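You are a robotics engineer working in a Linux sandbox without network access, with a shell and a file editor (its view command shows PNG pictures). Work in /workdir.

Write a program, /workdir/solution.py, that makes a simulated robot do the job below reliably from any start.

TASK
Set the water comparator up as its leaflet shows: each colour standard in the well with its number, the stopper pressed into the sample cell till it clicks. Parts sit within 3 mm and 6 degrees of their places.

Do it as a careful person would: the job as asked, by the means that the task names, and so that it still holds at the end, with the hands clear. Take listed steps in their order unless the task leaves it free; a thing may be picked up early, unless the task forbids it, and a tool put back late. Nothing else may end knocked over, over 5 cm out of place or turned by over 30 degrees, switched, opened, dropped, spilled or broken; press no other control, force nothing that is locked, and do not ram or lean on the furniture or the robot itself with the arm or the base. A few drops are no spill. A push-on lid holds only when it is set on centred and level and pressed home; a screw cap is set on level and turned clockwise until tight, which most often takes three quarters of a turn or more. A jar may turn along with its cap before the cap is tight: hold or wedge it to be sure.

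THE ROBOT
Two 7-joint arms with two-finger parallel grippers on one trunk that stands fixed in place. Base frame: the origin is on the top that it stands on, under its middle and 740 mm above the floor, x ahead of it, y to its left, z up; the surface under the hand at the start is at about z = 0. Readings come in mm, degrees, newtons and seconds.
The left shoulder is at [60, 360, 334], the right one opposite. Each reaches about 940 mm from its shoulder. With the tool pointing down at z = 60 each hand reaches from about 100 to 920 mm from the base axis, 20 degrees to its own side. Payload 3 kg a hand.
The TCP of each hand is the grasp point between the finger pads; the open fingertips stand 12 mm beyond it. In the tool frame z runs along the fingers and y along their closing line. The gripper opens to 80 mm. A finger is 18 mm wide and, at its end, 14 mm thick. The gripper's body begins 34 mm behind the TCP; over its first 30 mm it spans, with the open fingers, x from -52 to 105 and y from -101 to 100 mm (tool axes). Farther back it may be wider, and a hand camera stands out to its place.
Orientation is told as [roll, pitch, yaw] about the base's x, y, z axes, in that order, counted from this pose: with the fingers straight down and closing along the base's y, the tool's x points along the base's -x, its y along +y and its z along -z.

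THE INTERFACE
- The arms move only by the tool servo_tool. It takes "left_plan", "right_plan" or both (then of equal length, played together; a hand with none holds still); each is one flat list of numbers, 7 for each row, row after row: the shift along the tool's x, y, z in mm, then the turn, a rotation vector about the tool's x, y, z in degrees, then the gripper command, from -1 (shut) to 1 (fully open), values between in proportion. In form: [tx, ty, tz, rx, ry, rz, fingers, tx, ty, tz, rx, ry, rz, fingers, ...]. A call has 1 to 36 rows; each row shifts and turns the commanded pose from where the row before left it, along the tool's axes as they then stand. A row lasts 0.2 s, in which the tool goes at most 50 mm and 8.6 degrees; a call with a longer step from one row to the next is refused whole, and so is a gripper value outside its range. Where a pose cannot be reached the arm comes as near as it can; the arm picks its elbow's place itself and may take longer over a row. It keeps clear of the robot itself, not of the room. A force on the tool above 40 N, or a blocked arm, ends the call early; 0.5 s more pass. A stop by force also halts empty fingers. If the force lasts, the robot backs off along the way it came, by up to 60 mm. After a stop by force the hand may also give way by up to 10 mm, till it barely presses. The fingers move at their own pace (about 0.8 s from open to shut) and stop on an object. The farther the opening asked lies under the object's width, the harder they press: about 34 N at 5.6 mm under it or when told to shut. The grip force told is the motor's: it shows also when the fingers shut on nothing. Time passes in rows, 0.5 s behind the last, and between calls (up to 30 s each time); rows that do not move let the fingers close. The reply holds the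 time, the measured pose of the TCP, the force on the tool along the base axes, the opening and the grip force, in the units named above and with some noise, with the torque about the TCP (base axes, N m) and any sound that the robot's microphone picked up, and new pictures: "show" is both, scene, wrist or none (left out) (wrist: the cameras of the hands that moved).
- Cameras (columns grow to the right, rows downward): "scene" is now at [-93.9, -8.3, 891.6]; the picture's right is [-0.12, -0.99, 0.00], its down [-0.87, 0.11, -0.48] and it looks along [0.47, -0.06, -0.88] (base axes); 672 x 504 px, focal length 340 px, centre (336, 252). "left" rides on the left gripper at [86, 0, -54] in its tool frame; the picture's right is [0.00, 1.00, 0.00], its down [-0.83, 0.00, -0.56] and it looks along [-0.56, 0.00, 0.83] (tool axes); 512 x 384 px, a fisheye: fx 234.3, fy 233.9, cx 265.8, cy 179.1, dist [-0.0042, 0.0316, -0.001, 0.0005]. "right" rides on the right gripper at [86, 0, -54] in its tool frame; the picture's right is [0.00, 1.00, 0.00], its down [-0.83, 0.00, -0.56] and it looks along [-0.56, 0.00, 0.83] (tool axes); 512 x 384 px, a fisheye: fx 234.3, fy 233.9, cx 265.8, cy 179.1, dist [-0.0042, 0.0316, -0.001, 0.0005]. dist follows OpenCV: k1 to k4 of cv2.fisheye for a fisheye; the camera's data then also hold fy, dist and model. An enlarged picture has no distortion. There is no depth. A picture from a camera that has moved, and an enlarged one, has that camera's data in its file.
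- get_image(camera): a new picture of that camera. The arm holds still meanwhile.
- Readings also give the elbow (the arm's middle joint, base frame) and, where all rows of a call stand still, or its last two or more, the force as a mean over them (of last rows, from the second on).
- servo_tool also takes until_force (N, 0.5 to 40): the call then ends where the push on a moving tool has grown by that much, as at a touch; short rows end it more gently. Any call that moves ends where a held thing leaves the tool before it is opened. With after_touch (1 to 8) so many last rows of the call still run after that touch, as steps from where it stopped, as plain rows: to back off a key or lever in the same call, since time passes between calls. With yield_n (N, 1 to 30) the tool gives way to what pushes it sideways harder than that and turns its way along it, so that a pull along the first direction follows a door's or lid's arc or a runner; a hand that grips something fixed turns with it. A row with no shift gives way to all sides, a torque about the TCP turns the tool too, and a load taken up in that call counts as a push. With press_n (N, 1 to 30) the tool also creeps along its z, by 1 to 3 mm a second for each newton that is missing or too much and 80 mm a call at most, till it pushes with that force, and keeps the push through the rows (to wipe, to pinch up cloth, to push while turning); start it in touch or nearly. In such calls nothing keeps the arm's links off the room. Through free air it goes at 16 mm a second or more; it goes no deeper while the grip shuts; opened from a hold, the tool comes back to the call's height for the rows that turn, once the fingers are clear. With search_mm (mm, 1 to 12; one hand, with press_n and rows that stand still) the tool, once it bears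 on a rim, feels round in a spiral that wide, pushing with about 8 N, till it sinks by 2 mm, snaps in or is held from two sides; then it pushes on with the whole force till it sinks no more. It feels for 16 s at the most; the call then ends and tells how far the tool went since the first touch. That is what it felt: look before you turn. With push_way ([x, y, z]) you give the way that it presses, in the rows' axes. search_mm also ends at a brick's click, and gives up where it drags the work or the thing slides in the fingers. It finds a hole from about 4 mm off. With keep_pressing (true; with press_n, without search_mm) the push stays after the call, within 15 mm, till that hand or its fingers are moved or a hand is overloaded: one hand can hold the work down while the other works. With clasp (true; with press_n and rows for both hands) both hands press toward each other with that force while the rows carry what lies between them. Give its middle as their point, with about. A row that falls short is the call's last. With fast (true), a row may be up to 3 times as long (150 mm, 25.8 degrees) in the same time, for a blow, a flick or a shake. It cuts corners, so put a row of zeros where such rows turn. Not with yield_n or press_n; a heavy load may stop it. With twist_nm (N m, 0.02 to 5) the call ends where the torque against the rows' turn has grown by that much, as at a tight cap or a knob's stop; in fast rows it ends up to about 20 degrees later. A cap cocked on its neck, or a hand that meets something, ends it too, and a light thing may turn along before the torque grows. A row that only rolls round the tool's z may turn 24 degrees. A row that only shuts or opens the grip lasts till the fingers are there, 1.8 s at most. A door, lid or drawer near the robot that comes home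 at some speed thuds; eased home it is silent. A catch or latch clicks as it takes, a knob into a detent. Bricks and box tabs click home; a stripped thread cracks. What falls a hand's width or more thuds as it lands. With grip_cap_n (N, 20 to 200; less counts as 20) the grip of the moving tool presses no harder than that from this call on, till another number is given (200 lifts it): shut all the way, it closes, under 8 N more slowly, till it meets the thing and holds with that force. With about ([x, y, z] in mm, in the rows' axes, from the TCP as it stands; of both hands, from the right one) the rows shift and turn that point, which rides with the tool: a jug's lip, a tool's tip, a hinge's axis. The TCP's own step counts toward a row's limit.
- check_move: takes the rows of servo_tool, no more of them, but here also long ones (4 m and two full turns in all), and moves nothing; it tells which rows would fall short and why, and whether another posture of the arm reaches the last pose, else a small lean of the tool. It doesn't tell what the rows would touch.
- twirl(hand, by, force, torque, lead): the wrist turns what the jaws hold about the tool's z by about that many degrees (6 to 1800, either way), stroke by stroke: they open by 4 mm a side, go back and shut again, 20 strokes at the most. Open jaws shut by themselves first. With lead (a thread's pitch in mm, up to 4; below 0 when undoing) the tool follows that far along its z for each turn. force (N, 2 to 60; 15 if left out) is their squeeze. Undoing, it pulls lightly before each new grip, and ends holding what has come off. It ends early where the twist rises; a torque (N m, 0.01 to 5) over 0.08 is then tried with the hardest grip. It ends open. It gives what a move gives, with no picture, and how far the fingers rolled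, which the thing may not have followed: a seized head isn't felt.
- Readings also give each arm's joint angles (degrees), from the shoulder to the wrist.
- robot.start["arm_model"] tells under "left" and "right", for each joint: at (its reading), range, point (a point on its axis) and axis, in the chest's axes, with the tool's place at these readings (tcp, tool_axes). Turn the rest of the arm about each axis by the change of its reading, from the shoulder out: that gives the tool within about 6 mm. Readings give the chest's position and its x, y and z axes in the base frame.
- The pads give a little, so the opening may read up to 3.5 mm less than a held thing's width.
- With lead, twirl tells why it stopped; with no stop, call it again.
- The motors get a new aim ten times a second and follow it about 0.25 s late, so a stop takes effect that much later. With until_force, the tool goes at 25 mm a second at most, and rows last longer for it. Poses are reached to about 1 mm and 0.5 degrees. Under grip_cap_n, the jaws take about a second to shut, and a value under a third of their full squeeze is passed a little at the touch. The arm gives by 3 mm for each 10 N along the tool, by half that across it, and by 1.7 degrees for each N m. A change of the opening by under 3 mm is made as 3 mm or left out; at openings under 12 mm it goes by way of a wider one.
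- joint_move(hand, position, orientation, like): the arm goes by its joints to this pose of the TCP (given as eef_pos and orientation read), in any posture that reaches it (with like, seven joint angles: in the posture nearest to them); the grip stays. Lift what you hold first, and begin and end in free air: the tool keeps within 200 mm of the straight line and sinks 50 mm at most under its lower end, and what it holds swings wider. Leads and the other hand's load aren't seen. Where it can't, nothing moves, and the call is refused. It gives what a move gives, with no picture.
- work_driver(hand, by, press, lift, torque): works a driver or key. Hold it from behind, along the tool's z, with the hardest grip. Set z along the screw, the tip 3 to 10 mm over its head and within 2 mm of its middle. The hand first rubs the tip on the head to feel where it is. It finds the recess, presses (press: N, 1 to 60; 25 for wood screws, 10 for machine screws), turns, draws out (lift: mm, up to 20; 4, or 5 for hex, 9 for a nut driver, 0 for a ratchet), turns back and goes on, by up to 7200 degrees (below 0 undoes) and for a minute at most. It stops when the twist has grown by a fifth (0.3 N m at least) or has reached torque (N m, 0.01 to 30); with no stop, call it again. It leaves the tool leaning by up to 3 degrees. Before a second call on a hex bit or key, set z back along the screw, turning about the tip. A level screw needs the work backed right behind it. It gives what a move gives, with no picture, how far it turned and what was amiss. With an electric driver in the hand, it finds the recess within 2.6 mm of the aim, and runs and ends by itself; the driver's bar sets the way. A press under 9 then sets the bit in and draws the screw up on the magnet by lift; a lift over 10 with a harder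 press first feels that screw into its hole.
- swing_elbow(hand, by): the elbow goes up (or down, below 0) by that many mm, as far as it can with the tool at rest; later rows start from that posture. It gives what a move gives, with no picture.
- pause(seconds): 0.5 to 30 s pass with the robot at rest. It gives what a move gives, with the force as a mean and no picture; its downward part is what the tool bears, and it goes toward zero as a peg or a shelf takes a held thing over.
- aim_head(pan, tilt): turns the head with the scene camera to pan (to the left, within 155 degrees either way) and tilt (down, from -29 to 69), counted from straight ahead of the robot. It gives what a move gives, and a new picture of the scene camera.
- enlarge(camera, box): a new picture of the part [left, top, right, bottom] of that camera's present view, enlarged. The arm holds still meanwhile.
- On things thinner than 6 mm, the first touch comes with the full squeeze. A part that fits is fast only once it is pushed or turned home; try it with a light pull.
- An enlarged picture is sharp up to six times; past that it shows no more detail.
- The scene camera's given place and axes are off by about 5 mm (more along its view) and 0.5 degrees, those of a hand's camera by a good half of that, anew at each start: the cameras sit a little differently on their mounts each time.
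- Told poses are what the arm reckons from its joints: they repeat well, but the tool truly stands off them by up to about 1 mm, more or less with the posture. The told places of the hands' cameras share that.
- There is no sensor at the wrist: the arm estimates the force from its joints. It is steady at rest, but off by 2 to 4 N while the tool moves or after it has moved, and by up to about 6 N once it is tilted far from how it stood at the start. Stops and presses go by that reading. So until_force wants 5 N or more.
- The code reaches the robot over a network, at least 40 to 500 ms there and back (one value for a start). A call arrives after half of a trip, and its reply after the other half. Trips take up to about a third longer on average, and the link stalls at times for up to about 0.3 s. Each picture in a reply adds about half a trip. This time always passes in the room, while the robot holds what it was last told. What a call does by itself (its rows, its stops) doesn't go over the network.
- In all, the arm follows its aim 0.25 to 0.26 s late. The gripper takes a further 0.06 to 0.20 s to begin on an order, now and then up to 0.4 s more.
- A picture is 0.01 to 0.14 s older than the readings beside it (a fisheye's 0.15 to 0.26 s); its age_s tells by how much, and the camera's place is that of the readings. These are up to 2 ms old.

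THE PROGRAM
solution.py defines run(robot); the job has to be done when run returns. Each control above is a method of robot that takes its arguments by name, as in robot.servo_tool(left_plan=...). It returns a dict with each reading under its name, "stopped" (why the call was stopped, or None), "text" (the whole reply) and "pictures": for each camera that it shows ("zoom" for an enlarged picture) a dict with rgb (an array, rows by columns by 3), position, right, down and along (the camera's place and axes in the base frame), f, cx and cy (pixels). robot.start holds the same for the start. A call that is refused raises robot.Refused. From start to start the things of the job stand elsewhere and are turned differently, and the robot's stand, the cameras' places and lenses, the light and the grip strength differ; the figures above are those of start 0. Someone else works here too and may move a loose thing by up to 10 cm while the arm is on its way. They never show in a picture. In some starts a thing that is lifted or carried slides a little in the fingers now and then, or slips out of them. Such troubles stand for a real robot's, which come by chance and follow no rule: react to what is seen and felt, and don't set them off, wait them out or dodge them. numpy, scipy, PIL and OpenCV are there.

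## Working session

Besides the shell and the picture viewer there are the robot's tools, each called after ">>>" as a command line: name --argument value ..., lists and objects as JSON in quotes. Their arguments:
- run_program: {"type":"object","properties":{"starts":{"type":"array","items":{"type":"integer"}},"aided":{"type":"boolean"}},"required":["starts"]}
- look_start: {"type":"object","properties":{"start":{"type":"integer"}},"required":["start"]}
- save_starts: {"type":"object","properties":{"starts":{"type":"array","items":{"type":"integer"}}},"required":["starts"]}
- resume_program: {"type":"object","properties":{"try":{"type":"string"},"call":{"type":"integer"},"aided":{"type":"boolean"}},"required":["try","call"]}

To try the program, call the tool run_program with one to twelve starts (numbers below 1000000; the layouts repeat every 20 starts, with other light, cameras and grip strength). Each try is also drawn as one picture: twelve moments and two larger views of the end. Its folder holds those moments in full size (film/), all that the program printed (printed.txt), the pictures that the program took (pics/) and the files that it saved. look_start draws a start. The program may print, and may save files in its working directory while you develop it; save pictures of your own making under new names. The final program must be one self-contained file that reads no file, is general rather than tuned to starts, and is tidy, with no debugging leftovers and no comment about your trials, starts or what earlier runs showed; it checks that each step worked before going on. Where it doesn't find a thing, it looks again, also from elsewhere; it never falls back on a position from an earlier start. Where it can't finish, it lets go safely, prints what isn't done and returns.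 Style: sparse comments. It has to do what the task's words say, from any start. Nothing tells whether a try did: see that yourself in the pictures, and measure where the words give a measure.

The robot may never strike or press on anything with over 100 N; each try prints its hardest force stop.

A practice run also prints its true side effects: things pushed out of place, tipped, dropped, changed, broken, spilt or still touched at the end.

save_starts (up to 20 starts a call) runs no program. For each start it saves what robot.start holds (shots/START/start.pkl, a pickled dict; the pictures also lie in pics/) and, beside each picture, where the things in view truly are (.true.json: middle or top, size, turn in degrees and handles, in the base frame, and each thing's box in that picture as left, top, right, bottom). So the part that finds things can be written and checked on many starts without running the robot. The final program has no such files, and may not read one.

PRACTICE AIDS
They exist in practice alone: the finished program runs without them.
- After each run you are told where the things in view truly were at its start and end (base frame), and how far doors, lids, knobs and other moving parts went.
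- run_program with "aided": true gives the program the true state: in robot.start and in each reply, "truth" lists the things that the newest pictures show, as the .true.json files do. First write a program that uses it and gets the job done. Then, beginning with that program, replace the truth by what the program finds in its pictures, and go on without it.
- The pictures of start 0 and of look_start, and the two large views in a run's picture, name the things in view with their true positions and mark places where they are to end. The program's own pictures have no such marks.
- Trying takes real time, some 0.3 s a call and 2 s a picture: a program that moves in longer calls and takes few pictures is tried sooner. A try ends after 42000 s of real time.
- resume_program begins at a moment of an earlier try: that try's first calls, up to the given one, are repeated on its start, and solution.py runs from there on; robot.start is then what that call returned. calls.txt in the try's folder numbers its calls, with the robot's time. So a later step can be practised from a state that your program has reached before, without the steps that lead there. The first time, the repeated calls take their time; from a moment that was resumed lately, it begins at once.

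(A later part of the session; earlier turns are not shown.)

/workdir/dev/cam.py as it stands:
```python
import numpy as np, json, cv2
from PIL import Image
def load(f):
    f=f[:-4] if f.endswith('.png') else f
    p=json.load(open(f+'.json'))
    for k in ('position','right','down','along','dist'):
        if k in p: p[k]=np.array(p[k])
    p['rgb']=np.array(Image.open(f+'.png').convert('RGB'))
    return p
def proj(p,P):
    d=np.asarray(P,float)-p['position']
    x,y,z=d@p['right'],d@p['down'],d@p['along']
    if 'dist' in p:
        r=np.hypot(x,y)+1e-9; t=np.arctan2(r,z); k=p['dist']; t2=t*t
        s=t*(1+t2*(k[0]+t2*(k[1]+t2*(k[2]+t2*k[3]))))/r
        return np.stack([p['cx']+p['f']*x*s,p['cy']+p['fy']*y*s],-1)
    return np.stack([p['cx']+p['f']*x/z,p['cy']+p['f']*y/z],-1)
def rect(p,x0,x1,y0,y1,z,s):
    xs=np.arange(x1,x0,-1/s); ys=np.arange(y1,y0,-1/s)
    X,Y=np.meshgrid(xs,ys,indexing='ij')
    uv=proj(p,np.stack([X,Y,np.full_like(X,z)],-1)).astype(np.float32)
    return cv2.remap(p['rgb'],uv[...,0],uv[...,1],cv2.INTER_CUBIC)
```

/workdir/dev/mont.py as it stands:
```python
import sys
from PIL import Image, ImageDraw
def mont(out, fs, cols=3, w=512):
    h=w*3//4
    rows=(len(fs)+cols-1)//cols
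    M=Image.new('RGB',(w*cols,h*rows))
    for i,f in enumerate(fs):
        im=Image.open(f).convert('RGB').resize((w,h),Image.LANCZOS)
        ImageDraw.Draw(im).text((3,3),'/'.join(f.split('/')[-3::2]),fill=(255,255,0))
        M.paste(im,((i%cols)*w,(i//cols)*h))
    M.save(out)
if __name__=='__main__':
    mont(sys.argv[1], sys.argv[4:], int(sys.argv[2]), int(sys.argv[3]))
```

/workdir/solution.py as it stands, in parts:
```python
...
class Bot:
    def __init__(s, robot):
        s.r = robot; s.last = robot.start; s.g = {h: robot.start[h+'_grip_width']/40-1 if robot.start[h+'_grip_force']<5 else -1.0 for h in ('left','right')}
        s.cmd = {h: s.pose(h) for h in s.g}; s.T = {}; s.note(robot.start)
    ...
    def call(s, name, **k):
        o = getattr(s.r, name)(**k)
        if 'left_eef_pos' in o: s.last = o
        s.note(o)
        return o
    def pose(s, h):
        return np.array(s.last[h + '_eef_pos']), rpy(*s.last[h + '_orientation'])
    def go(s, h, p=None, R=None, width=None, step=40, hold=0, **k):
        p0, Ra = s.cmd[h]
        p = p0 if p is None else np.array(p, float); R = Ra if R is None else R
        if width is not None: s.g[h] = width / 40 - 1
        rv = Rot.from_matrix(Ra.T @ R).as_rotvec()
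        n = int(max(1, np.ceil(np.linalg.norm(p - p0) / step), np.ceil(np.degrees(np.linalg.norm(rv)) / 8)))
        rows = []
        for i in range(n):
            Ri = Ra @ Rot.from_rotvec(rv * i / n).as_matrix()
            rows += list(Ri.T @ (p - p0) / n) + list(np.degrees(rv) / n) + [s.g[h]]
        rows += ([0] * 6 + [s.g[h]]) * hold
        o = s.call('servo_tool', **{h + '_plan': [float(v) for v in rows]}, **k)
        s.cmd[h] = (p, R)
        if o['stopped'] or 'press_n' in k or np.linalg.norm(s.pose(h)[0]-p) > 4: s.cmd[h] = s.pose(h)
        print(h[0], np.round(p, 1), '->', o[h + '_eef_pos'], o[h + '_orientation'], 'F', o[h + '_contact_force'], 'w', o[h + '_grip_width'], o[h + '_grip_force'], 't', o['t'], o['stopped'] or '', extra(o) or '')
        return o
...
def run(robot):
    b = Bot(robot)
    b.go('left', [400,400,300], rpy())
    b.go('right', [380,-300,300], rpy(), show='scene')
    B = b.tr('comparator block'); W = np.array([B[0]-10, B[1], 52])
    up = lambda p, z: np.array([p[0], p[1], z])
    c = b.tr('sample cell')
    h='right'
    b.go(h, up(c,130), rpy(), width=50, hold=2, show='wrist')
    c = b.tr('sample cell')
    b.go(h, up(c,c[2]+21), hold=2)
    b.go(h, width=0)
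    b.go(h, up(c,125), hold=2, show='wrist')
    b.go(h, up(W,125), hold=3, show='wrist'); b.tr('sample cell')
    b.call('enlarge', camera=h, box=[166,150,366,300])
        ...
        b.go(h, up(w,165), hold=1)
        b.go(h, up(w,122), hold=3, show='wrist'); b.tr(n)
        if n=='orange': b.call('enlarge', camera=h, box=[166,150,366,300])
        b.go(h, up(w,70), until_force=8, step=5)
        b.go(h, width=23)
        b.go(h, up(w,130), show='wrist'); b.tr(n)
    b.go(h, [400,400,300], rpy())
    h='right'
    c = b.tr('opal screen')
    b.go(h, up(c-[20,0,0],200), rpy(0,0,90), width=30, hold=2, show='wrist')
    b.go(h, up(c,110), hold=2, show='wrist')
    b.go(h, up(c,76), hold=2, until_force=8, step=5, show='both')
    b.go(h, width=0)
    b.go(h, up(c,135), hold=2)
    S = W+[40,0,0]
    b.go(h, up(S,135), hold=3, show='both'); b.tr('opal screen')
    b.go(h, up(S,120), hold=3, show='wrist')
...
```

View /workdir/runs/007_start0/film.png

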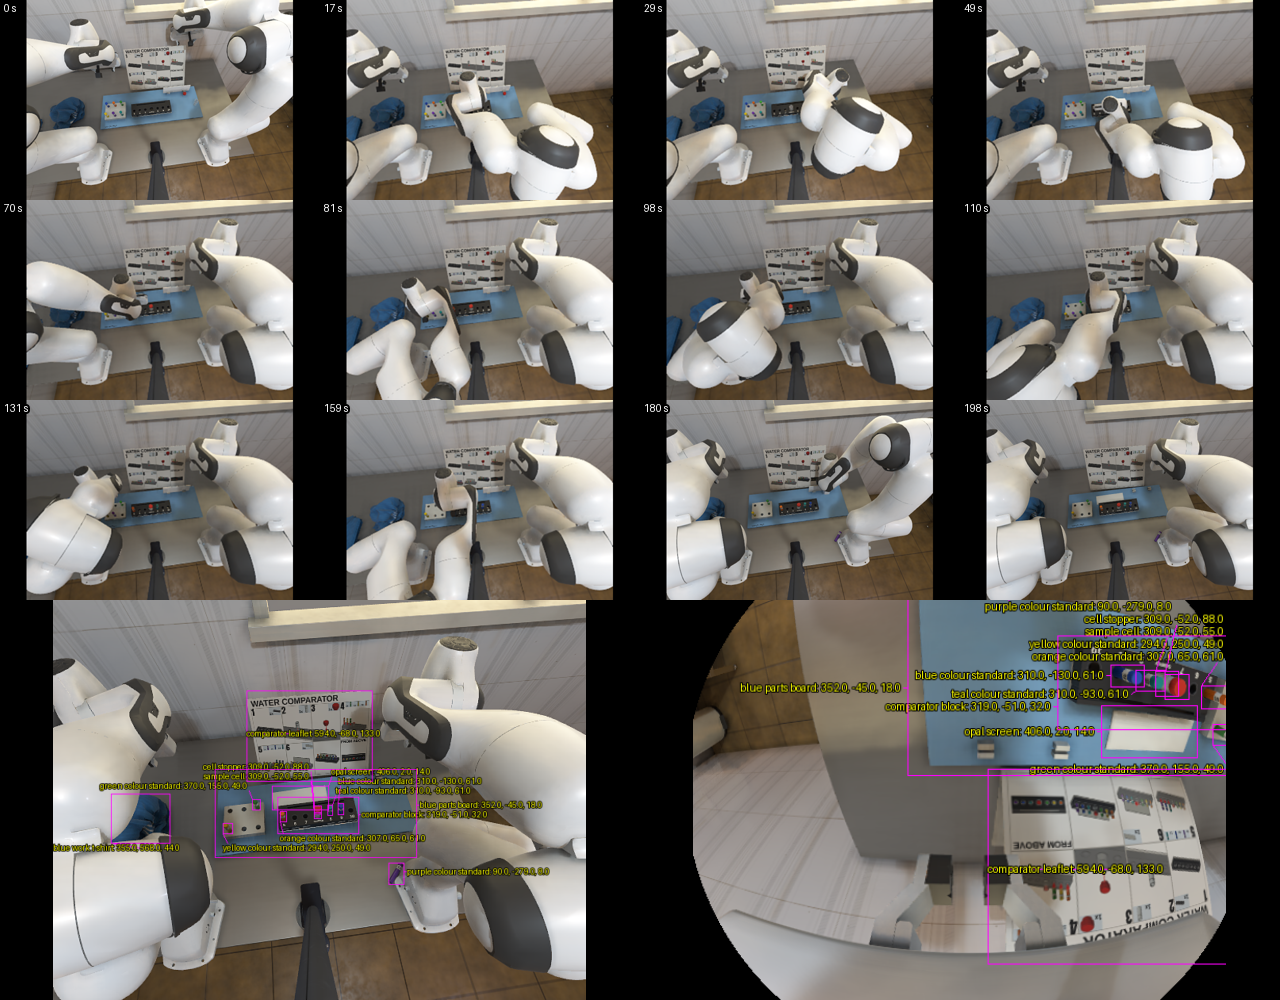

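```bash
cd /workdir; sed -E 's/\["(right|left) joints allow[^]]*\]"\]?//; s/stopped in row ([0-9]+)[^"]*/STOP\1/g; s/hand out of reach, approached as far as the arm can//' runs/007_start0/printed.txt | sed -n 63,112p | cut -c1-200; grep -i -o 'click[^"]*\|sound[^"]*\|thud[^"]*' runs/007_start0/printed.txt; grep 'STOP15\|row 15' runs/007_start0/printed.txt
```

```text
l [304.  79. 130.] -> [304.2, 79.8, 129.7] [0.2, 0.6, 0.0] F [2.1, -0.9, -4.2] w 23.0 0.0 t 92.7  
   TRUE yellow [292.0, 295.0, 49.0] yaw -90.0 tilt 0 [12.0, 86.0]
   TRUE green [367.0, 199.0, 49.0] yaw -90.0 tilt 0 [12.0, 86.0]
l [367. 199. 130.] -> [367.7, 200.5, 130.4] [-0.1, -0.2, -0.2] F [2.6, -1.4, -2.0] w 30.0 0.0 t 95.0  
   TRUE green [367.0, 199.0, 49.0] yaw -90.0 tilt 0 [12.0, 86.0]
l [367. 199.  76.] -> [368.1, 200.5, 76.3] [-0.1, -0.2, -0.2] F [2.5, -0.9, -0.5] w 30.0 0.1 t 97.0  
l [367. 199.  76.] -> [368.1, 200.6, 76.2] [-0.1, -0.2, -0.2] F [2.4, -0.9, -0.5] w 16.4 33.8 t 98.4  
l [367. 199. 165.] -> [367.7, 199.9, 162.0] [-0.1, -0.4, -0.2] F [2.7, 0.3, -3.3] w 0.0 26.8 t 99.8 STOP3
l [304.  42. 165.] -> [304.2, 41.8, 164.4] [0.0, -0.3, -0.2] F [1.3, 1.0, -1.3] w 0.0 26.4 t 102.0  
l [304.  42. 122.] -> [303.9, 42.0, 122.1] [-0.1, -0.3, -0.2] F [2.3, 0.2, -0.9] w 0.0 26.1 t 104.0  
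   TRUE green [367.0, 200.0, 49.0] yaw -89.0 tilt 0 [12.0, 86.0]
l [304.  42.  70.] -> [304.6, 41.8, 70.3] [-0.1, -0.3, -0.2] F [2.5, -0.3, 0.0] w 0.0 26.7 t 107.2  
l [304.  42.  70.] -> [305.1, 45.8, 70.3] [-0.4, -0.3, -0.1] F [2.0, 10.4, 1.0] w 21.4 0.1 t 108.8  
l [304.  42. 130.] -> [304.3, 42.1, 129.4] [-0.1, -0.3, -0.2] F [2.1, 0.2, -3.5] w 23.0 0.1 t 110.2  
   TRUE green [367.0, 200.0, 49.0] yaw -89.0 tilt 0 [12.0, 86.0]
   TRUE teal [292.0, 199.0, 49.0] yaw -90.0 tilt 0 [12.0, 86.0]
l [292. 199. 130.] -> [291.9, 199.1, 130.4] [-0.1, -0.3, -0.2] F [3.9, -0.8, 0.0] w 30.0 0.0 t 112.5  
   TRUE teal [292.0, 199.0, 49.0] yaw -90.0 tilt 0 [12.0, 86.0]
l [292. 199.  76.] -> [292.3, 198.6, 76.1] [-0.1, -0.3, -0.2] F [2.8, -0.3, -1.5] w 30.0 0.0 t 114.5  
l [292. 199.  76.] -> [292.4, 198.7, 76.1] [0.0, 0.2, -0.2] F [2.1, 0.0, -1.7] w 16.4 34.2 t 116.0  
l [292. 199. 165.] -> [291.7, 199.2, 165.4] [0.0, 0.2, -0.2] F [1.5, -1.0, -1.7] w 16.4 33.7 t 117.9  
l [304. -42. 165.] -> [304.2, -42.6, 164.8] [-0.1, 0.2, -0.2] F [2.5, 0.7, -1.2] w 16.4 34.2 t 120.4  
l [304. -42. 122.] -> [304.3, -42.4, 122.5] [0.0, 0.2, -0.2] F [2.9, 0.4, -0.1] w 16.4 34.3 t 122.4  
   TRUE teal [304.0, -42.0, 96.0] yaw -90.0 tilt 1 [59.0, 133.0]
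l [304. -42.  70.] -> [304.3, -42.1, 114.1] [0.0, 0.2, -0.2] F [2.2, 0.4, -1.1] w 16.4 34.4 t 124.3 STOP4"STOP4"]
l [304.3 -42.1 114.1] -> [304.3, -42.1, 114.1] [0.0, 0.2, -0.2] F [2.0, -0.2, -1.2] w 23.4 0.0 t 126.2  
l [304. -42. 130.] -> [304.1, -41.5, 130.6] [0.0, 0.2, -0.2] F [2.9, -1.2, -1.7] w 23.4 0.0 t 127.4  
   TRUE teal [304.0, -41.0, 61.0] yaw -97.0 tilt 0 [24.0, 98.0]
   TRUE blue [367.0, 295.0, 49.0] yaw -90.0 tilt 0 [12.0, 86.0]
l [367. 295. 130.] -> [365.9, 295.4, 130.4] [0.1, -0.2, 0.2] F [1.5, -1.1, -0.3] w 30.4 0.1 t 130.8  
   TRUE blue [367.0, 295.0, 49.0] yaw -90.0 tilt 0 [12.0, 86.0]
l [367. 295.  76.] -> [366.4, 295.4, 76.4] [0.0, -0.3, 0.2] F [2.0, -1.5, 0.0] w 30.4 0.1 t 132.8  
l [367. 295.  76.] -> [366.3, 295.5, 76.4] [0.0, -0.2, 0.2] F [2.1, -1.6, 0.0] w 16.4 34.0 t 134.4  
l [367. 295. 165.] -> [365.2, 295.4, 165.1] [0.0, -0.3, 0.2] F [1.7, -0.7, -3.4] w 16.4 34.0 t 136.4  
l [304. -79. 165.] -> [303.8, -79.0, 165.4] [0.0, -0.3, 0.2] F [2.2, 1.2, -1.0] w 16.4 33.5 t 139.6  
l [304. -79. 122.] -> [304.1, -78.6, 122.3] [0.0, -0.3, 0.2] F [2.0, 0.0, -1.0] w 16.4 34.0 t 141.6  
   TRUE blue [305.0, -79.0, 95.0] yaw -90.0 tilt 0 [58.0, 132.0]
l [304. -79.  70.] -> [304.1, -78.5, 114.8] [0.1, -0.3, 0.2] F [2.9, 0.6, -0.6] w 16.4 33.9 t 143.4 STOP3"STOP3"]
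l [304.1 -78.5 114.8] -> [304.2, -78.5, 114.7] [0.1, -0.3, 0.2] F [3.0, 0.4, -0.9] w 23.4 0.0 t 145.2  
l [304. -79. 130.] -> [303.5, -78.9, 129.9] [0.1, -0.2, 0.2] F [2.3, -0.2, -2.7] w 23.4 0.0 t 146.2  
   TRUE blue [304.0, -77.0, 61.0] yaw -97.0 tilt 0 [24.0, 98.0]
   TRUE purple [292.0, 247.0, 49.0] yaw -90.0 tilt 0 [12.0, 86.0]
l [292. 247. 130.] -> [292.5, 246.2, 129.2] [0.0, 0.0, 0.1] F [1.3, 0.0, -1.5] w 30.4 0.1 t 151.1  
   TRUE purple [292.0, 247.0, 49.0] yaw -90.0 tilt 0 [12.0, 86.0]
l [292. 247.  76.] -> [292.2, 245.8, 75.1] [0.0, 0.0, 0.1] F [2.5, -1.3, -0.4] w 30.4 0.1 t 153.8  
l [292. 247.  76.] -> [292.2, 246.2, 75.1] [0.1, 0.0, 0.1] F [2.4, -0.4, -0.3] w 16.4 34.1 t 155.4  
l [292. 247. 165.] -> [292.0, 246.7, 165.0] [0.0, 0.0, 0.1] F [3.6, 0.7, -2.7] w 16.4 34.7 t 157.3  
l [ 304. -116.  165.] -> [296.9, 96.2, 164.8] [-0.1, -0.1, 0.1] F [1.3, 0.9, -1.6] w 16.4 34.0 t 159.3  ["left : row 5 (row 5: the arm would meet the robot's body; short by 32.0 mm and 0.0 degrees)", 
l [ 304. -116.  122.] -> [303.9, -115.5, 121.9] [-0.1, -0.1, 0.0] F [1.8, 0.0, -1.5] w 15.5 34.0 t 162.5  
   TRUE purple [290.0, -117.0, 91.0] yaw -102.0 tilt 27 [54.0, 129.0]
r [304.   0.  70.] -> [304.7, 0.7, 94.2] [0.0, -25.1, 0.1] F [-1.6, 0.6, 2.3] w 23.8 34.5 t 49.2 stopped in row 15 (right hand): the force on the tool changed by as much as was asked; the commanded pose now lies on the row's line, as far along as the tool got ["right joints allow a turn about the tool's z of: [0.0, -330.0]", 'heard: snap', "stopped in row 15 (right hand): the force on the tool changed by as much as was asked; the commanded pose now lies on the row's line, as far along as the tool got"]
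```

```bash
cd /workdir
python3 -c "
import sys; sys.path.insert(0,'dev')
from cam import *
from scipy.optimize import least_squares
p=load('runs/002_start0/pics/004_zoom')
uv=np.array([[15,65],[640,22],[90,470]])
def f(q):
    x,y,yaw,lean,H=q; a=np.array([-np.sin(yaw),np.cos(yaw),0]); n=np.array([np.cos(yaw),np.sin(yaw),0]); u=n*np.sin(lean)+np.array([0,0,np.cos(lean)]); o=np.array([x,y,1])
    return (proj(p,np.array([o+210*a+H*u,o-210*a+H*u,o+210*a]))-uv).ravel()
r=least_squares(f,[500,-68,0,.4,297]); print(r.x,np.degrees(r.x[2:4]),r.fun, r.x[4]*np.cos(r.x[3]))
"; ls runs/007_start0/pics/*.png | xargs -n1 basename | tr '\n' ' '; P=runs/007_start0/pics; python3 dev/mont.py pics/a.png 2 672 $(ls $P/*zoom.png | head -3) $(ls $P/*right.png | tail -4 | head -1)
```

```text
[ 4.92688763e+02 -6.32537195e+01 -2.54781805e-02  5.07614977e-01
  3.04971492e+02] [-1.45979221 29.08419582] [-0.13093526 -0.11125751 -0.07857575  0.13218325  0.24614869  0.00108248] 266.51651965063854
000_left.png 000_right.png 000_scene.png 002_scene.png 003_right.png 007_right.png 008_right.png 010_zoom.png 012_right.png 016_right.png 017_right.png 020_right.png 020_scene.png 022_right.png 023_right.png 025_zoom.png 027_right.png 028_right.png 032_right.png 035_left.png 041_left.png 043_zoom.png 046_left.png 048_left.png 054_left.png 058_left.png 060_left.png 066_left.png 070_left.png 072_left.png 078_left.png 082_left.png 083_left.png 090_left.png 093_left.png 094_left.png 101_left.png 104_left.png 107_right.png 108_right.png 109_right.png 109_scene.png 112_right.png 112_scene.png 113_right.png 114_right.png 116_right.png 117_scene.png 118_zoom.png 
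```

View /workdir/pics/a.png

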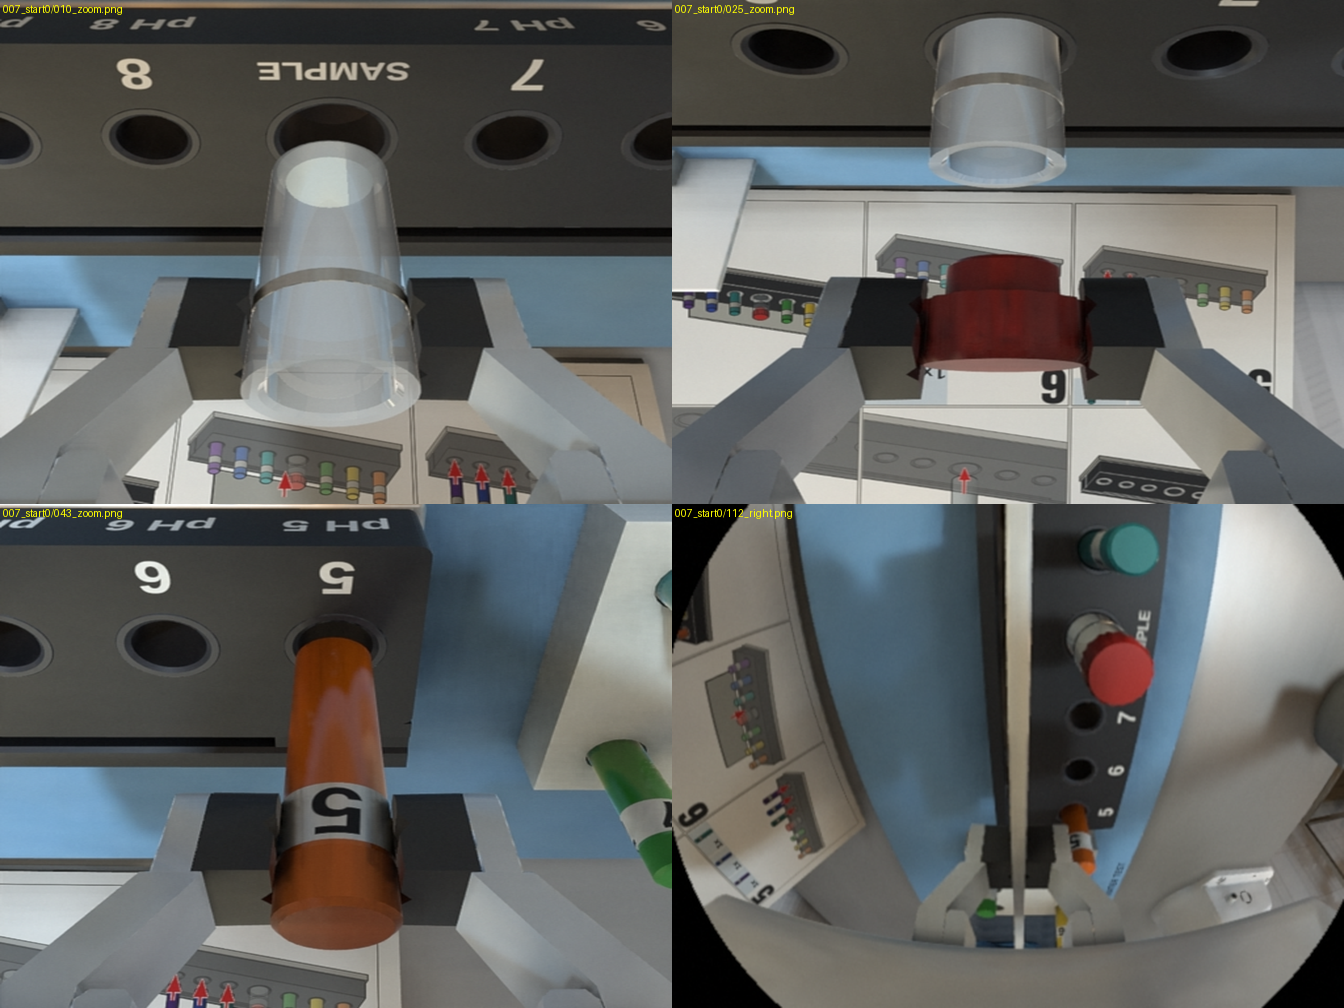

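```bash
cd /workdir
cat > dev/p1_core.py <<'EOF'
"""Sets up the water comparator in the leaflet's order: cell, stopper, six standards, screen."""
from dataclasses import dataclass
from functools import lru_cache

import cv2
import numpy as np
from scipy.spatial.transform import Rotation

norm = np.linalg.norm
inv = np.linalg.inv
UP = np.array([0.0, 0.0, 1.0])
DOWN = np.diag([-1.0, 1.0, -1.0])

BOARD_TOP, RACK_TOP, BLOCK_TOP = 12.0, 36.0, 52.0
WELL_DEPTH = 28.0
SLOT_X, SLOT_DEPTH = 40.0, 28.0


class Trouble(Exception):
    """A step did not work out."""


@dataclass(frozen=True)
class Part:
    """A part's frame lies in the middle of its foot, with z along its height.

    seat is that point in the block's frame (mouth of the sample well, x to the slot).
    """
    name: str
    radius: float
    height: float
    grip_height: float
    seat: tuple
    hue: float = None
    length: float = 0.0


CELL = Part('sample cell', 12.0, 62.0, 53.0, (0, 0, -WELL_DEPTH))
STOPPER = Part('stopper', 12.0, 19.0, 20.5, (0, 0, 26.0), hue=0)
STANDARDS = tuple(
    Part(f'{colour} standard', 8.0, 74.0, 65.0, (0, y, -WELL_DEPTH), hue)
    for colour, y, hue in (('orange', 116, 23), ('yellow', 79, 52), ('green', 42, 115),
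                           ('teal', -42, 178), ('blue', -79, 225), ('purple', -116, 272)))
SCREEN = Part('opal screen', 2.0, 70.0, 67.0, (SLOT_X, 0, -SLOT_DEPTH), length=200.0)
PARTS = (CELL, STOPPER, *STANDARDS, SCREEN)


# ---------------------------------------------------------------- geometry

def unit(v):
    return v / (norm(v, axis=-1, keepdims=True) + 1e-12)


def wrap(degrees):
    return (degrees + 180) % 360 - 180


def turn(yaw=0.0, pitch=0.0, roll=0.0):
    return Rotation.from_euler('xyz', [roll, pitch, yaw], degrees=True).as_matrix()


def frame(place=(0, 0, 0), axes=np.eye(3)):
    pose = np.eye(4)
    pose[:3, :3], pose[:3, 3] = axes, place
    return pose


def tool_frame(place, yaw=0.0, pitch=0.0, roll=0.0):
    return frame(place, turn(yaw, pitch, roll) @ DOWN)


def axis_frame(foot, axis, side):
    side = unit(side - axis * (side @ axis))
    return frame(foot, np.column_stack([np.cross(side, axis), side, axis]))


def shifted(pose, by):
    return frame(pose[:3, 3] + by, pose[:3, :3])


def carried(pose, points):
    return np.asarray(points, float) @ pose[:3, :3].T + pose[:3, 3]


def heading(pose):
    return np.degrees(np.arctan2(-pose[0, 1], pose[1, 1]))


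def lean(pose):
    return np.degrees(np.arccos(np.clip(pose[2, 2], -1, 1)))


def angle_between(a, b):
    return np.degrees(Rotation.from_matrix(a[:3, :3].T @ b[:3, :3]).magnitude())


def middle(part, pose):
    return carried(pose, (0, 0, part.height / 2))


def box_skin(low, high, step):
    spans = [np.linspace(a, b, int(np.ceil((b - a) / step)) + 1) for a, b in zip(low, high)]
    points = np.stack(np.meshgrid(*spans), -1).reshape(-1, 3)
    return points[(np.isclose(points, low) | np.isclose(points, high)).any(1)]


@lru_cache(None)
def hand_skin(opening):
    """Points on the hand, in the tool's frame."""
    w = opening / 2
    finger = np.vstack([box_skin((-9, w, -7), (9, w + 14, 12), 4),
                        box_skin((-10, w + 8, -15), (10, w + 20, -7), 5),
                        box_skin((-11, w + 11, -34), (11, w + 27, -15), 6)])
    body = [((-15, -98, -44), (15, 98, -34), 7), ((-22, -102, -70), (22, 102, -44), 9),
            ((-30, -102, -112), (30, 102, -70), 14), ((-52, -17, -82), (-28, 17, -44), 7),
            ((72, -15, -82), (108, 15, -46), 7), ((25, -8, -105), (75, 8, -68), 9),
            ((-46, -60, -180), (46, 60, -112), 18), ((-60, -60, -280), (60, 60, -180), 24)]
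    return np.vstack([finger, finger * (1, -1, 1)] + [box_skin(*b) for b in body])


@lru_cache(None)
def part_skin(part):
    if part.length:
        half = part.length / 2
        return box_skin((-half, -part.radius, 0), (half, part.radius, part.height), 7)
    a, z = np.meshgrid(np.linspace(0, 2 * np.pi, 13)[1:], np.linspace(0, part.height, 11))
    return np.stack([part.radius * np.cos(a), part.radius * np.sin(a), z], -1).reshape(-1, 3)


def box(pose, low, high):
    back, mid, half = inv(pose), np.add(low, high) / 2, np.subtract(high, low) / 2

    def distance(points):
        d = np.abs(carried(back, points) - mid) - half
        return norm(np.maximum(d, 0), axis=1) + np.minimum(d.max(1), 0)
    return distance


def rod(pose, radius, height):
    back = inv(pose)

    def distance(points):
        p = carried(back, points)
        side = np.hypot(p[:, 0], p[:, 1]) - radius
        end = np.abs(p[:, 2] - height / 2) - height / 2
        return np.hypot(np.maximum(side, 0), np.maximum(end, 0)) + np.minimum(np.maximum(side, end), 0)
    return distance


def solid(part, pose):
    if part.length:
        half = part.length / 2
        return box(pose, (-half, -part.radius, 0), (half, part.radius, part.height))
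    return rod(pose, part.radius, part.height)


def clearance(points, solids):
    return min(float(distance(points).min()) for distance in solids)


class Bench:
    """Where things were last seen. The board's frame lies in the middle of its underside."""

    def __init__(self):
        self.board = self.block = self.leaflet = None
        self.parts = {}

    def seat(self, part):
        return self.block @ frame(part.seat, turn(90 if part.length else 0))

    def ground(self):
        return [lambda points: points[:, 2], box(self.board, (-130, -350, 0), (130, 350, BOARD_TOP))]

    def fixtures(self):
        solids = [box(self.block, (-34, -137, -40), (54, 137, 0)),
                  box(self.board, (-75, 175, 0), (40, 319, RACK_TOP)),
                  box(self.leaflet, (0, -215, 0), (150, 215, 308))]
        return solids + [box(self.board, (84, y - 12, 0), (106, y + 12, 28)) for y in (-140, -260)]

    def obstacles(self, but=()):
        return self.fixtures() + [solid(p, pose) for p, pose in self.parts.items() if p not in but]

    def floor(self, points):
        """The height of whatever carries a thing at these places."""
        points = np.atleast_2d(points)
        height = np.zeros(len(points))
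        for pose, low, high, top in ((self.board, (-130, -350), (130, 350), BOARD_TOP),
                                     (self.board, (-75, 175), (40, 319), RACK_TOP),
                                     (self.block, (-32, -135), (52, 135), BLOCK_TOP)):
            p = carried(inv(pose), points)[:, :2]
            height[((p > low) & (p < high)).all(1)] = top
        return height


# ---------------------------------------------------------------- arms

class Link:
    """The robot's controls, with the newest readings."""

    def __init__(self, robot):
        self.robot, self.now = robot, robot.start

    def __call__(self, control, **arguments):
        reply = getattr(self.robot, control)(**arguments)
        if 'left_eef_pos' in reply:
            self.now = reply
        return reply


class Arm:
    def __init__(self, link, side):
        self.link, self.side = link, side
        self.sign = 1 if side == 'left' else -1
        start = link.robot.start
        model = start['arm_model'][side]
        chest = frame(start['chest position'], np.array(start['chest axes']).T)
        self.zero = np.radians(model['at'])
        self.limits = np.array(model['range'])
        self.pivots = carried(chest, model['point'])
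        self.axes = unit(np.array(model['axis']) @ chest[:3, :3].T)
        self.home = chest @ frame(model['tcp'], Rotation.from_matrix(np.array(model['tool_axes']).T).as_matrix())
        self.shoulder = self.pivots[0]
        self.fingers = 1.0
        self.load = None

    def read(self, name):
        return self.link.now[f'{self.side}_{name}']

    @property
    def pose(self):
        roll, pitch, yaw = self.read('orientation')
        return tool_frame(self.read('eef_pos'), yaw, pitch, roll)

    @property
    def opening(self):
        return self.read('grip_width')

    def bearing(self, place):
        d = np.asarray(place) - self.shoulder
        return np.degrees(np.arctan2(d[..., 1], d[..., 0]))

    def angles(self, pose):
        """Yaw, pitch and roll, with the yaw unwrapped into the last joint's range."""
        roll, pitch, yaw = Rotation.from_matrix(pose[:3, :3] @ DOWN).as_euler('xyz', degrees=True)
        mid = self.bearing(pose[:3, 3] - 200 * pose[:3, 2]) - 45 * self.sign
        return np.array([mid + wrap(yaw - mid), pitch, roll])

    def chain(self, q):
        rot, off = np.tile(np.eye(3), (len(q), 1, 1)), np.zeros((len(q), 3))
        pivots, axes = [], []
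        for pivot, axis, angle in zip(self.pivots, self.axes, (q - self.zero).T):
            pivots.append(rot @ pivot + off)
            axes.append(rot @ axis)
            rot = rot @ Rotation.from_rotvec(np.outer(angle, axis)).as_matrix()
            off = pivots[-1] - rot @ pivot
        return rot @ self.home[:3, 3] + off, rot @ self.home[:3, :3], np.stack(pivots, 1), np.stack(axes, 1)

    def postures(self, poses):
        """Elbow-up joint angles for these tool poses, whether they reach, and the joints' places."""
        poses = np.asarray(poses)
        bearing = self.bearing(poses[:, :3, 3] - 200 * poses[:, :3, 2])
        yaw = np.array([self.angles(pose)[0] for pose in poses])
        q = np.tile([0.0, 0, 0, 120, 0, 60, 0], (len(poses), 1))
        q[:, 0], q[:, 6] = -self.sign * bearing, self.sign * (yaw - bearing)
        q, free = np.radians(q), [0, 1, 3, 4, 5, 6]
        for _ in range(25):
            place, rot, pivots, axes = self.chain(q)
            twist = Rotation.from_matrix(poses[:, :3, :3] @ rot.transpose(0, 2, 1)).as_rotvec()
            miss = np.hstack([(poses[:, :3, 3] - place) / 300, twist])
            rates = np.concatenate([np.cross(axes, place[:, None] - pivots) / 300, axes], 2)[:, free]
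            step = np.linalg.solve(rates @ rates.transpose(0, 2, 1) + 0.002 * np.eye(6), rates @ miss[..., None])
            q[:, free] += np.clip(step[..., 0], -0.4, 0.4)
        return np.degrees(q), norm(miss, axis=1) < 0.005, pivots

    def strain(self, poses, room):
        """0 for tool poses that the arm takes easily, more near its limits, inf beyond them."""
        q, reached, pivots = self.postures(poses)
        spare = np.minimum(q - self.limits[:, 0], self.limits[:, 1] - q)
        spare[:, 3] = np.minimum(spare[:, 3], q[:, 3] - 34)
        spare[:, 4] = 130 - np.abs(q[:, 4])
        cost = (np.maximum(0, 1 - spare / 22) ** 2).sum(1) * 8
        gap = np.min([distance(pivots[:, 4]) for distance in room], 0)
        return np.where(reached & (spare.min(1) > 5) & (gap > 85), cost, np.inf)

    def body(self):
        foot = frame((*self.shoulder[:2], 0))
        return [rod(foot, 85, 200), rod(shifted(foot, 200 * UP), 125, 220)]

    def skin(self):
        points = hand_skin(round(max(self.opening, 40 * (self.fingers + 1))))
        if self.load is None:
            return points
        part, hold = self.load
        return np.vstack([points, carried(hold, part_skin(part))])

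    def line(self, start, end, step, swing=7.0):
        """Poses from start to end, eased at both ends and bowed away from the shoulder."""
        a, b = self.angles(start), self.angles(end)
        p, q = start[:3, 3], end[:3, 3]
        count = max(norm(q - p) / step, norm(b - a) / swing)
        if count < 1:
            return [end]
        pace = np.concatenate([[0.4], np.ones(int(np.ceil(count))), [0.4]])
        near, far = (norm((v - self.shoulder)[:2]) for v in (p, q))
        poses = []
        for t in np.cumsum(pace) / pace.sum():
            place = p + t * (q - p)
            out = (place - self.shoulder) * (1, 1, 0)
            place = place + unit(out) * max(0, min(380, near + t * (far - near)) - norm(out))
            poses.append(tool_frame(place, *(a + t * (b - a))))
        return poses

    def rows(self, poses):
        rows, last = [], self.pose
        for pose in poses:
            step = inv(last) @ pose
            spin = Rotation.from_matrix(step[:3, :3]).as_rotvec(degrees=True)
            rows += [float(v) for v in (*step[:3, 3], *spin, self.fingers)]
            last = pose
        return rows

    def play(self, poses, **options):
        """Runs through the poses; the reply is that of the last call made."""
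        show = options.pop('show', 'none')
        while True:
            batch, poses = poses[:36], poses[36:]
            reply = self.link('servo_tool', **{f'{self.side}_plan': self.rows(batch)},
                              show='none' if poses else show, **options)
            if reply['stopped']:
                return reply
            if norm(self.pose[:3, 3] - batch[-1][:3, 3]) > 10 or angle_between(self.pose, batch[-1]) > 4:
                raise Trouble(f'the {self.side} arm fell short')
            if not poses:
                return reply

    def move(self, *ends, step=35.0, rest=0, **options):
        poses, last = [], self.pose
        for end in ends:
            poses += self.line(last, end, step)
            last = end
        return self.play(poses + [last] * rest, **options)

    def grip(self, opening):
        self.fingers = opening / 40 - 1
        return self.play([self.pose])

    def reaches(self, *ends):
        rows = self.rows([pose for a, b in zip((self.pose, *ends), ends) for pose in self.line(a, b, 400, 60)[1:] or [b]])
        return 'fall short' not in self.link('check_move', **{f'{self.side}_plan': rows[:36 * 7]})['text']
EOF
cat > dev/p3_plan.py <<'EOF'


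# ---------------------------------------------------------------- planning

@dataclass
class Plan:
    arm: Arm
    pick: np.ndarray
    opening: float
    hold: np.ndarray
    target: np.ndarray


def grasps(part, pose):
    """Ways to take a part: (cost, tool pose, the part's frame turned to the jaws)."""
    axis, foot = pose[:3, 2], pose[:3, 3]
    standing = abs(axis[2]) > 0.95
    if part.length:
        yaws, pitches = heading(pose) + np.array([0, 180]), (0,)
    elif standing:
        yaws, pitches = np.arange(-180, 180, 15), (0, -12, 12, -25, 25, 35, 45)
    else:
        yaws = np.degrees(np.arctan2(axis[1], axis[0])) + np.array([0, 180])
        pitches = (0, -10, -20, -27, 10, 20, 30, 37, 44)
    height = part.grip_height if axis[2] > 0.95 else part.height - (5.5 if part is STOPPER else 12)
    for yaw in yaws:
        turned = axis_frame(foot, axis, turn(yaw)[:, 1])
        for pitch in pitches:
            yield (pitch / 20) ** 2 + 0.6 * (pitch != 0), tool_frame(foot + height * axis, yaw, pitch), turned


def spun(pose, degrees):
    return frame(pose[:3, 3], turn(degrees) @ pose[:3, :3])


class Planner:
    def __init__(self, arms, bench):
        self.arms, self.bench = arms, bench

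    def robot_solids(self):
        return [s for arm in self.arms for s in arm.body()] + [rod(frame(), 90, 120), rod(frame(), 45, 900)]

    def room(self):
        return self.bench.ground() + self.bench.fixtures()

    def free(self, part, pose, opening, margin):
        """Whether the hand can come straight down to this pose."""
        skin = carried(pose, hand_skin(round(opening)))
        solids = self.bench.obstacles(but=(part,)) + self.robot_solids()
        return all(clearance(skin + rise * UP, solids) > margin for rise in (0, 15, 35, 60))

    def lowered(self, part, pose, opening):
        """The pose, raised so that the hand stays off what the part lies on; None if the pads miss it then."""
        skin = carried(pose, hand_skin(round(opening)))
        below = self.bench.floor(skin)
        below[below > pose[2, 3]] = BOARD_TOP
        rise = max(0.0, 1.5 + (below - skin[:, 2]).max())
        return shifted(pose, rise * UP) if rise < 9.5 else None

    def options(self, part, pose, targets, arms):
        ways = list(grasps(part, pose))
        racked = part in STANDARDS and lean(pose) < 15
        found = []
        for arm in arms:
            picks = [shifted(pick, rise * UP) for _, pick, _ in ways for rise in (0, 90)]
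            strain = arm.strain(picks, self.room()).reshape(-1, 2).max(1)
            pairs, cache = [], {}
            for index, (cost, pick, turned) in enumerate(ways):
                if not np.isfinite(strain[index]):
                    continue
                hold = inv(pick) @ turned
                for number, target in enumerate(targets):
                    place = target @ inv(hold)
                    twist = abs(wrap(heading(place) - heading(pick)))
                    if place[2, 2] > -0.15 or (part.length and twist > 90):
                        continue
                    key = number, tuple(np.round(hold[:3, 2], 2))
                    cache.setdefault(key, place)
                    extra = (place[2, 2] + 1) * 3 + twist / (8 if racked else 120)
                    if not part.length:
                        extra += (wrap(heading(place) - heading(self.bench.block)) / 45) ** 2
                    pairs.append((cost + strain[index] + extra, key, index, number))
            if pairs:
                places = [shifted(place, rise * UP) for place in cache.values() for rise in (0, 80)]
                strain = dict(zip(cache, arm.strain(places, self.room()).reshape(-1, 2).max(1)))
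                found += [(cost + strain[key], arm, index, number) for cost, key, index, number in pairs]
        return ways, sorted((f for f in found if np.isfinite(f[0])), key=lambda f: f[0])

    def plan(self, part, pose, targets, arms=None):
        """The easiest way to take the part and bring it to one of the targets, or None."""
        ways, options = self.options(part, pose, targets, arms or self.arms)
        width = 2 * part.radius
        for slack, margin in ((18, 6.0), (12, 3.0), (7, 1.0)):
            picks, places = {}, {}
            for cost, arm, index, number in options:
                if slack > 7 and cost > options[0][0] + 8:
                    break
                _, pick, turned = ways[index]
                if index not in picks:
                    pick = self.lowered(part, pick, width + slack)
                    picks[index] = pick if pick is not None and self.free(part, pick, width + slack, margin) else None
                if picks[index] is None:
                    continue
                hold = inv(picks[index]) @ turned
                key = number, tuple(np.round(hold[:3, 2:], 1).ravel())
                if key not in places:
                    places[key] = self.fits(part, targets[number] @ inv(hold))
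                if places[key]:
                    return Plan(arm, picks[index], width + slack, hold, targets[number])
        return None

    def fits(self, part, place):
        skin = carried(place, hand_skin(round(2 * part.radius + 7)))
        solids = self.bench.obstacles(but=(part, CELL) if part is STOPPER else (part,)) + self.robot_solids()
        return clearance(skin, solids) > 2 and clearance(skin, self.bench.ground()) > 1

    def route(self, arm, goal):
        """Up, across as low as is safe, and down."""
        start, skin = arm.pose, arm.skin()[::2]
        held = (arm.load[0],) if arm.load else ()
        solids = self.bench.obstacles(but=held) + self.bench.ground()
        for level in np.arange(min(start[2, 3], goal[2, 3]), 330, 10):
            ends = [shifted(pose, max(0, level - pose[2, 3]) * UP) for pose in (start, goal)]
            if all(clearance(carried(pose, skin), solids) > 12 for pose in [ends[0]] + arm.line(*ends, 15, 10)):
                return [pose for pose, end in zip(ends, (start, goal)) if pose[2, 3] > end[2, 3] + 0.5] + [goal]
        raise Trouble('no clear way for the hand')
EOF
cat > dev/test_plan.py <<'EOF'
import json,pickle,time,sys
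exec(open('dev/p1_core.py').read()+open('dev/p3_plan.py').read()+open('dev/truth.py').read())
class R: pass
for s in map(int,sys.argv[1:]):
    r=R(); r.start=pickle.load(open(f'shots/{s}/start.pkl','rb'))
    T=[t for c in ['scene','left','right'] for t in json.load(open(f'shots/{s}/pics/000_{c}.true.json'))['things']]
    link=Link(r); arms=[Arm(link,h) for h in ('left','right')]; b=Bench(); from_truth(b,T); P=Planner(arms,b)
    out=[]; t0=time.time()
    for part in PARTS:
        tg=[spun(b.seat(part),a) for a in ((0,180) if part.length else range(-180,180,15))]
        p=P.plan(part,b.parts[part],tg)
        if p is None: out.append(part.name[:3]+' NONE')
        else:
            a=p.arm.angles(p.pick); c=p.arm.angles(p.target@inv(p.hold))
            out.append(f"{part.name[:3]} {p.arm.side[0]} {a[0]:.0f}/{a[1]:.0f}>{c[0]:.0f}/{c[1]:.0f} w{p.opening-2*part.radius:.0f}")
        b.parts[part]=b.seat(part)
    print(s,'|'.join(out),f'{time.time()-t0:.0f}s')
EOF
cat > dev/truth.py <<'EOF'


def true_pose(part, t):
    c = np.array(t['centre'], float)
    if part.length:
        R = turn(t['yaw'], 0, t['tilt'])
    else:
        R = turn(t['yaw'], t['tilt'])
    return frame(c - R[:, 2] * part.height / 2, R)


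def from_truth(bench, things):
    T = {t['name'].replace(' colour', '').replace('cell stopper', 'stopper'): t for t in things}
    if 'blue parts board' in T:
        t = T['blue parts board']; bench.board = frame((*t['centre'][:2], 0), turn(t['yaw'] + 90))
    elif bench.board is None:
        bench.board = frame(np.array(T['opal screen']['centre']) * (1, 1, 0) - (95, -200, 0))
    if 'comparator block' in T:
        t = T['comparator block']; bench.block = frame((*t['centre'][:2], 52), turn(t['yaw'] + 90)) @ frame((-10, 0, 0))
    elif bench.block is None:
        bench.block = bench.board @ frame((-43, 0, 52))
    if 'comparator leaflet' in T:
        t = T['comparator leaflet']; bench.leaflet = frame((*t['centre'][:2], 0), turn(t['yaw'] + 90)) @ frame((-97, 0, 0), turn(0, 29))
    for part in PARTS:
        if part.name in T:
            bench.parts[part] = true_pose(part, T[part.name])
    return T
EOF
python3 dev/test_plan.py $(seq 0 19)
```

```text
0 sam l 0/0>-0/0 w18|sto l -180/0>-15/0 w18|ora r -30/0>-30/0 w18|yel r 45/0>45/0 w18|gre r 45/0>45/0 w18|tea r 45/0>45/0 w18|blu r 45/12>45/12 w18|pur r 45/12>45/12 w18|opa l -90/0>-90/0 w18 3s
1 sam l 0/0>-0/0 w18|sto l 0/0>-0/0 w18|ora r -30/0>-30/0 w18|yel r 45/0>45/0 w18|gre r 45/0>45/0 w18|tea r 45/0>45/0 w18|blu r 45/12>45/12 w18|pur r 45/12>45/12 w18|opa l -90/0>-90/0 w18 3s
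2 sam l 0/0>-0/0 w18|sto l -165/0>-15/0 w18|ora r -30/0>-30/0 w18|yel r 45/0>45/0 w18|gre r 45/0>45/0 w18|tea r 45/0>45/0 w18|blu r 45/12>45/12 w18|pur r 45/12>45/12 w18|opa l -90/0>-90/0 w18 3s
3 sam l -120/-12>-15/-12 w18|sto l -180/0>-15/0 w18|ora r -30/0>-30/0 w18|yel r 45/0>45/0 w18|gre r 45/0>45/0 w18|tea r 45/12>45/12 w18|blu r 45/12>45/12 w18|pur l -15/35>-15/35 w18|opa l -90/0>-90/0 w18 4s
4 sam l 0/0>-0/0 w18|sto l -150/0>-15/0 w18|ora r -30/0>-30/0 w18|yel r 45/0>45/0 w18|gre r 45/0>45/0 w18|tea r 45/12>45/12 w18|blu r 45/12>45/12 w18|pur l -15/35>-15/35 w18|opa l -90/0>-90/0 w18 3s
5 sam l -0/0>-0/0 w18|sto l 0/0>-0/0 w18|ora r -30/0>-30/0 w18|yel r 45/0>45/0 w18|gre r 45/0>45/0 w18|tea r 45/0>45/0 w18|blu r 45/0>45/0 w18|pur r 45/0>45/0 w18|opa r 90/0>90/0 w18 2s
6 sam l -150/0>-15/0 w18|sto l -120/-25>-45/-25 w18|ora r -30/0>-30/0 w18|yel r 45/0>45/0 w18|gre l -45/12>-45/12 w18|tea l -45/25>-45/25 w18|blu l -45/25>-45/25 w18|pur l -15/35>-15/35 w18|opa l -90/0>-90/0 w18 3s
7 sam l -30/12>-15/12 w18|sto l -165/0>-15/0 w18|ora r -30/0>-30/0 w18|yel r 45/0>45/0 w18|gre r 45/0>45/0 w18|tea r 45/0>45/0 w18|blu r 45/0>45/0 w18|pur r 45/0>45/0 w18|opa r 90/0>90/0 w18 2s
8 sam l -120/-12>-0/-12 w18|sto l 0/0>0/0 w18|ora r -30/0>-30/0 w18|yel r 45/0>45/0 w18|gre r 45/0>45/0 w18|tea r 45/0>45/0 w18|blu r 45/12>45/12 w18|pur r 45/12>45/12 w18|opa l -90/0>-90/0 w18 3s
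9 sam l -30/0>-15/0 w18|sto l 0/0>-0/0 w18|ora r -30/0>-30/0 w18|yel r 45/0>45/0 w18|gre r 45/0>45/0 w18|tea r 45/0>45/0 w18|blu r 45/12>45/12 w18|pur r 45/12>45/12 w18|opa l -90/0>-90/0 w18 3s
10 sam l -15/12>-15/12 w18|sto l -105/12>-15/12 w18|ora r 30/0>30/0 w18|yel r 45/0>45/0 w18|gre r 45/0>45/0 w18|tea r 45/0>45/0 w18|blu r 45/-12>45/-12 w18|pur r 45/0>45/0 w18|opa r 90/0>90/0 w18 3s
11 sam l 0/0>0/0 w18|sto l -0/0>0/0 w18|ora r -30/0>-30/0 w18|yel r 45/0>45/0 w18|gre r 45/0>45/0 w18|tea r 45/0>45/0 w18|blu r 45/12>45/12 w18|pur r 45/12>45/12 w18|opa l -90/0>-90/0 w18 3s
12 sam l -0/0>0/0 w18|sto l -0/0>0/0 w18|ora r -30/0>-30/0 w18|yel r 45/0>45/0 w18|gre r 45/0>45/0 w18|tea r 45/0>45/0 w18|blu r 45/12>45/12 w18|pur r 45/12>45/12 w18|opa l -90/0>-90/0 w18 3s
13 sam NONE|sto l 0/0>0/0 w18|ora r -30/0>-30/0 w18|yel r 45/0>45/0 w18|gre r 45/0>45/0 w18|tea r 45/0>45/0 w18|blu r 45/12>45/12 w18|pur r 45/12>45/12 w18|opa l -90/0>-90/0 w18 2s
14 sam l 0/0>0/0 w18|sto l -0/0>0/0 w18|ora r -30/0>-30/0 w18|yel r 45/0>45/0 w18|gre r 45/0>45/0 w18|tea r 45/0>45/0 w18|blu r 45/0>45/0 w18|pur r 45/0>45/0 w18|opa r 90/0>90/0 w18 3s
15 sam l -120/-12>0/-12 w18|sto l 0/-12>0/-12 w18|ora r -30/0>-30/0 w18|yel r 45/0>45/0 w18|gre r 45/0>45/0 w18|tea r 45/0>45/0 w18|blu r 45/12>45/12 w18|pur r 45/12>45/12 w18|opa l -90/0>-90/0 w18 3s
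16 sam l -135/0>-15/0 w18|sto l -120/12>-15/12 w18|ora r 30/0>30/0 w18|yel r -45/35>-45/35 w12|gre r 45/0>45/0 w18|tea r -45/25>-45/25 w18|blu r 45/0>45/0 w18|pur r -15/45>-15/45 w18|opa r 90/0>90/0 w18 3s
17 sam l 15/0>15/0 w18|sto l -180/0>-15/0 w18|ora r -30/0>-30/0 w18|yel r 45/0>45/0 w18|gre r 45/0>45/0 w18|tea r 45/12>45/12 w18|blu r 45/12>45/12 w18|pur l -15/35>-15/35 w18|opa l -90/0>-90/0 w18 3s
18 sam l -150/0>-15/0 w18|sto l -0/-12>-0/-12 w18|ora r -30/0>-30/0 w18|yel r 45/0>45/0 w18|gre r 45/0>45/0 w18|tea r 45/0>45/0 w18|blu r 45/12>45/12 w18|pur r 45/12>45/12 w18|opa l -90/0>-90/0 w18 3s
19 sam l -45/-12>-15/-12 w18|sto l -15/-12>-15/-12 w18|ora r -30/0>-30/0 w18|yel r 45/0>45/0 w18|gre r 45/0>45/0 w18|tea r 45/12>45/12 w18|blu r 45/12>45/12 w18|pur l -15/35>-15/35 w18|opa l -90/0>-90/0 w18 3s
```

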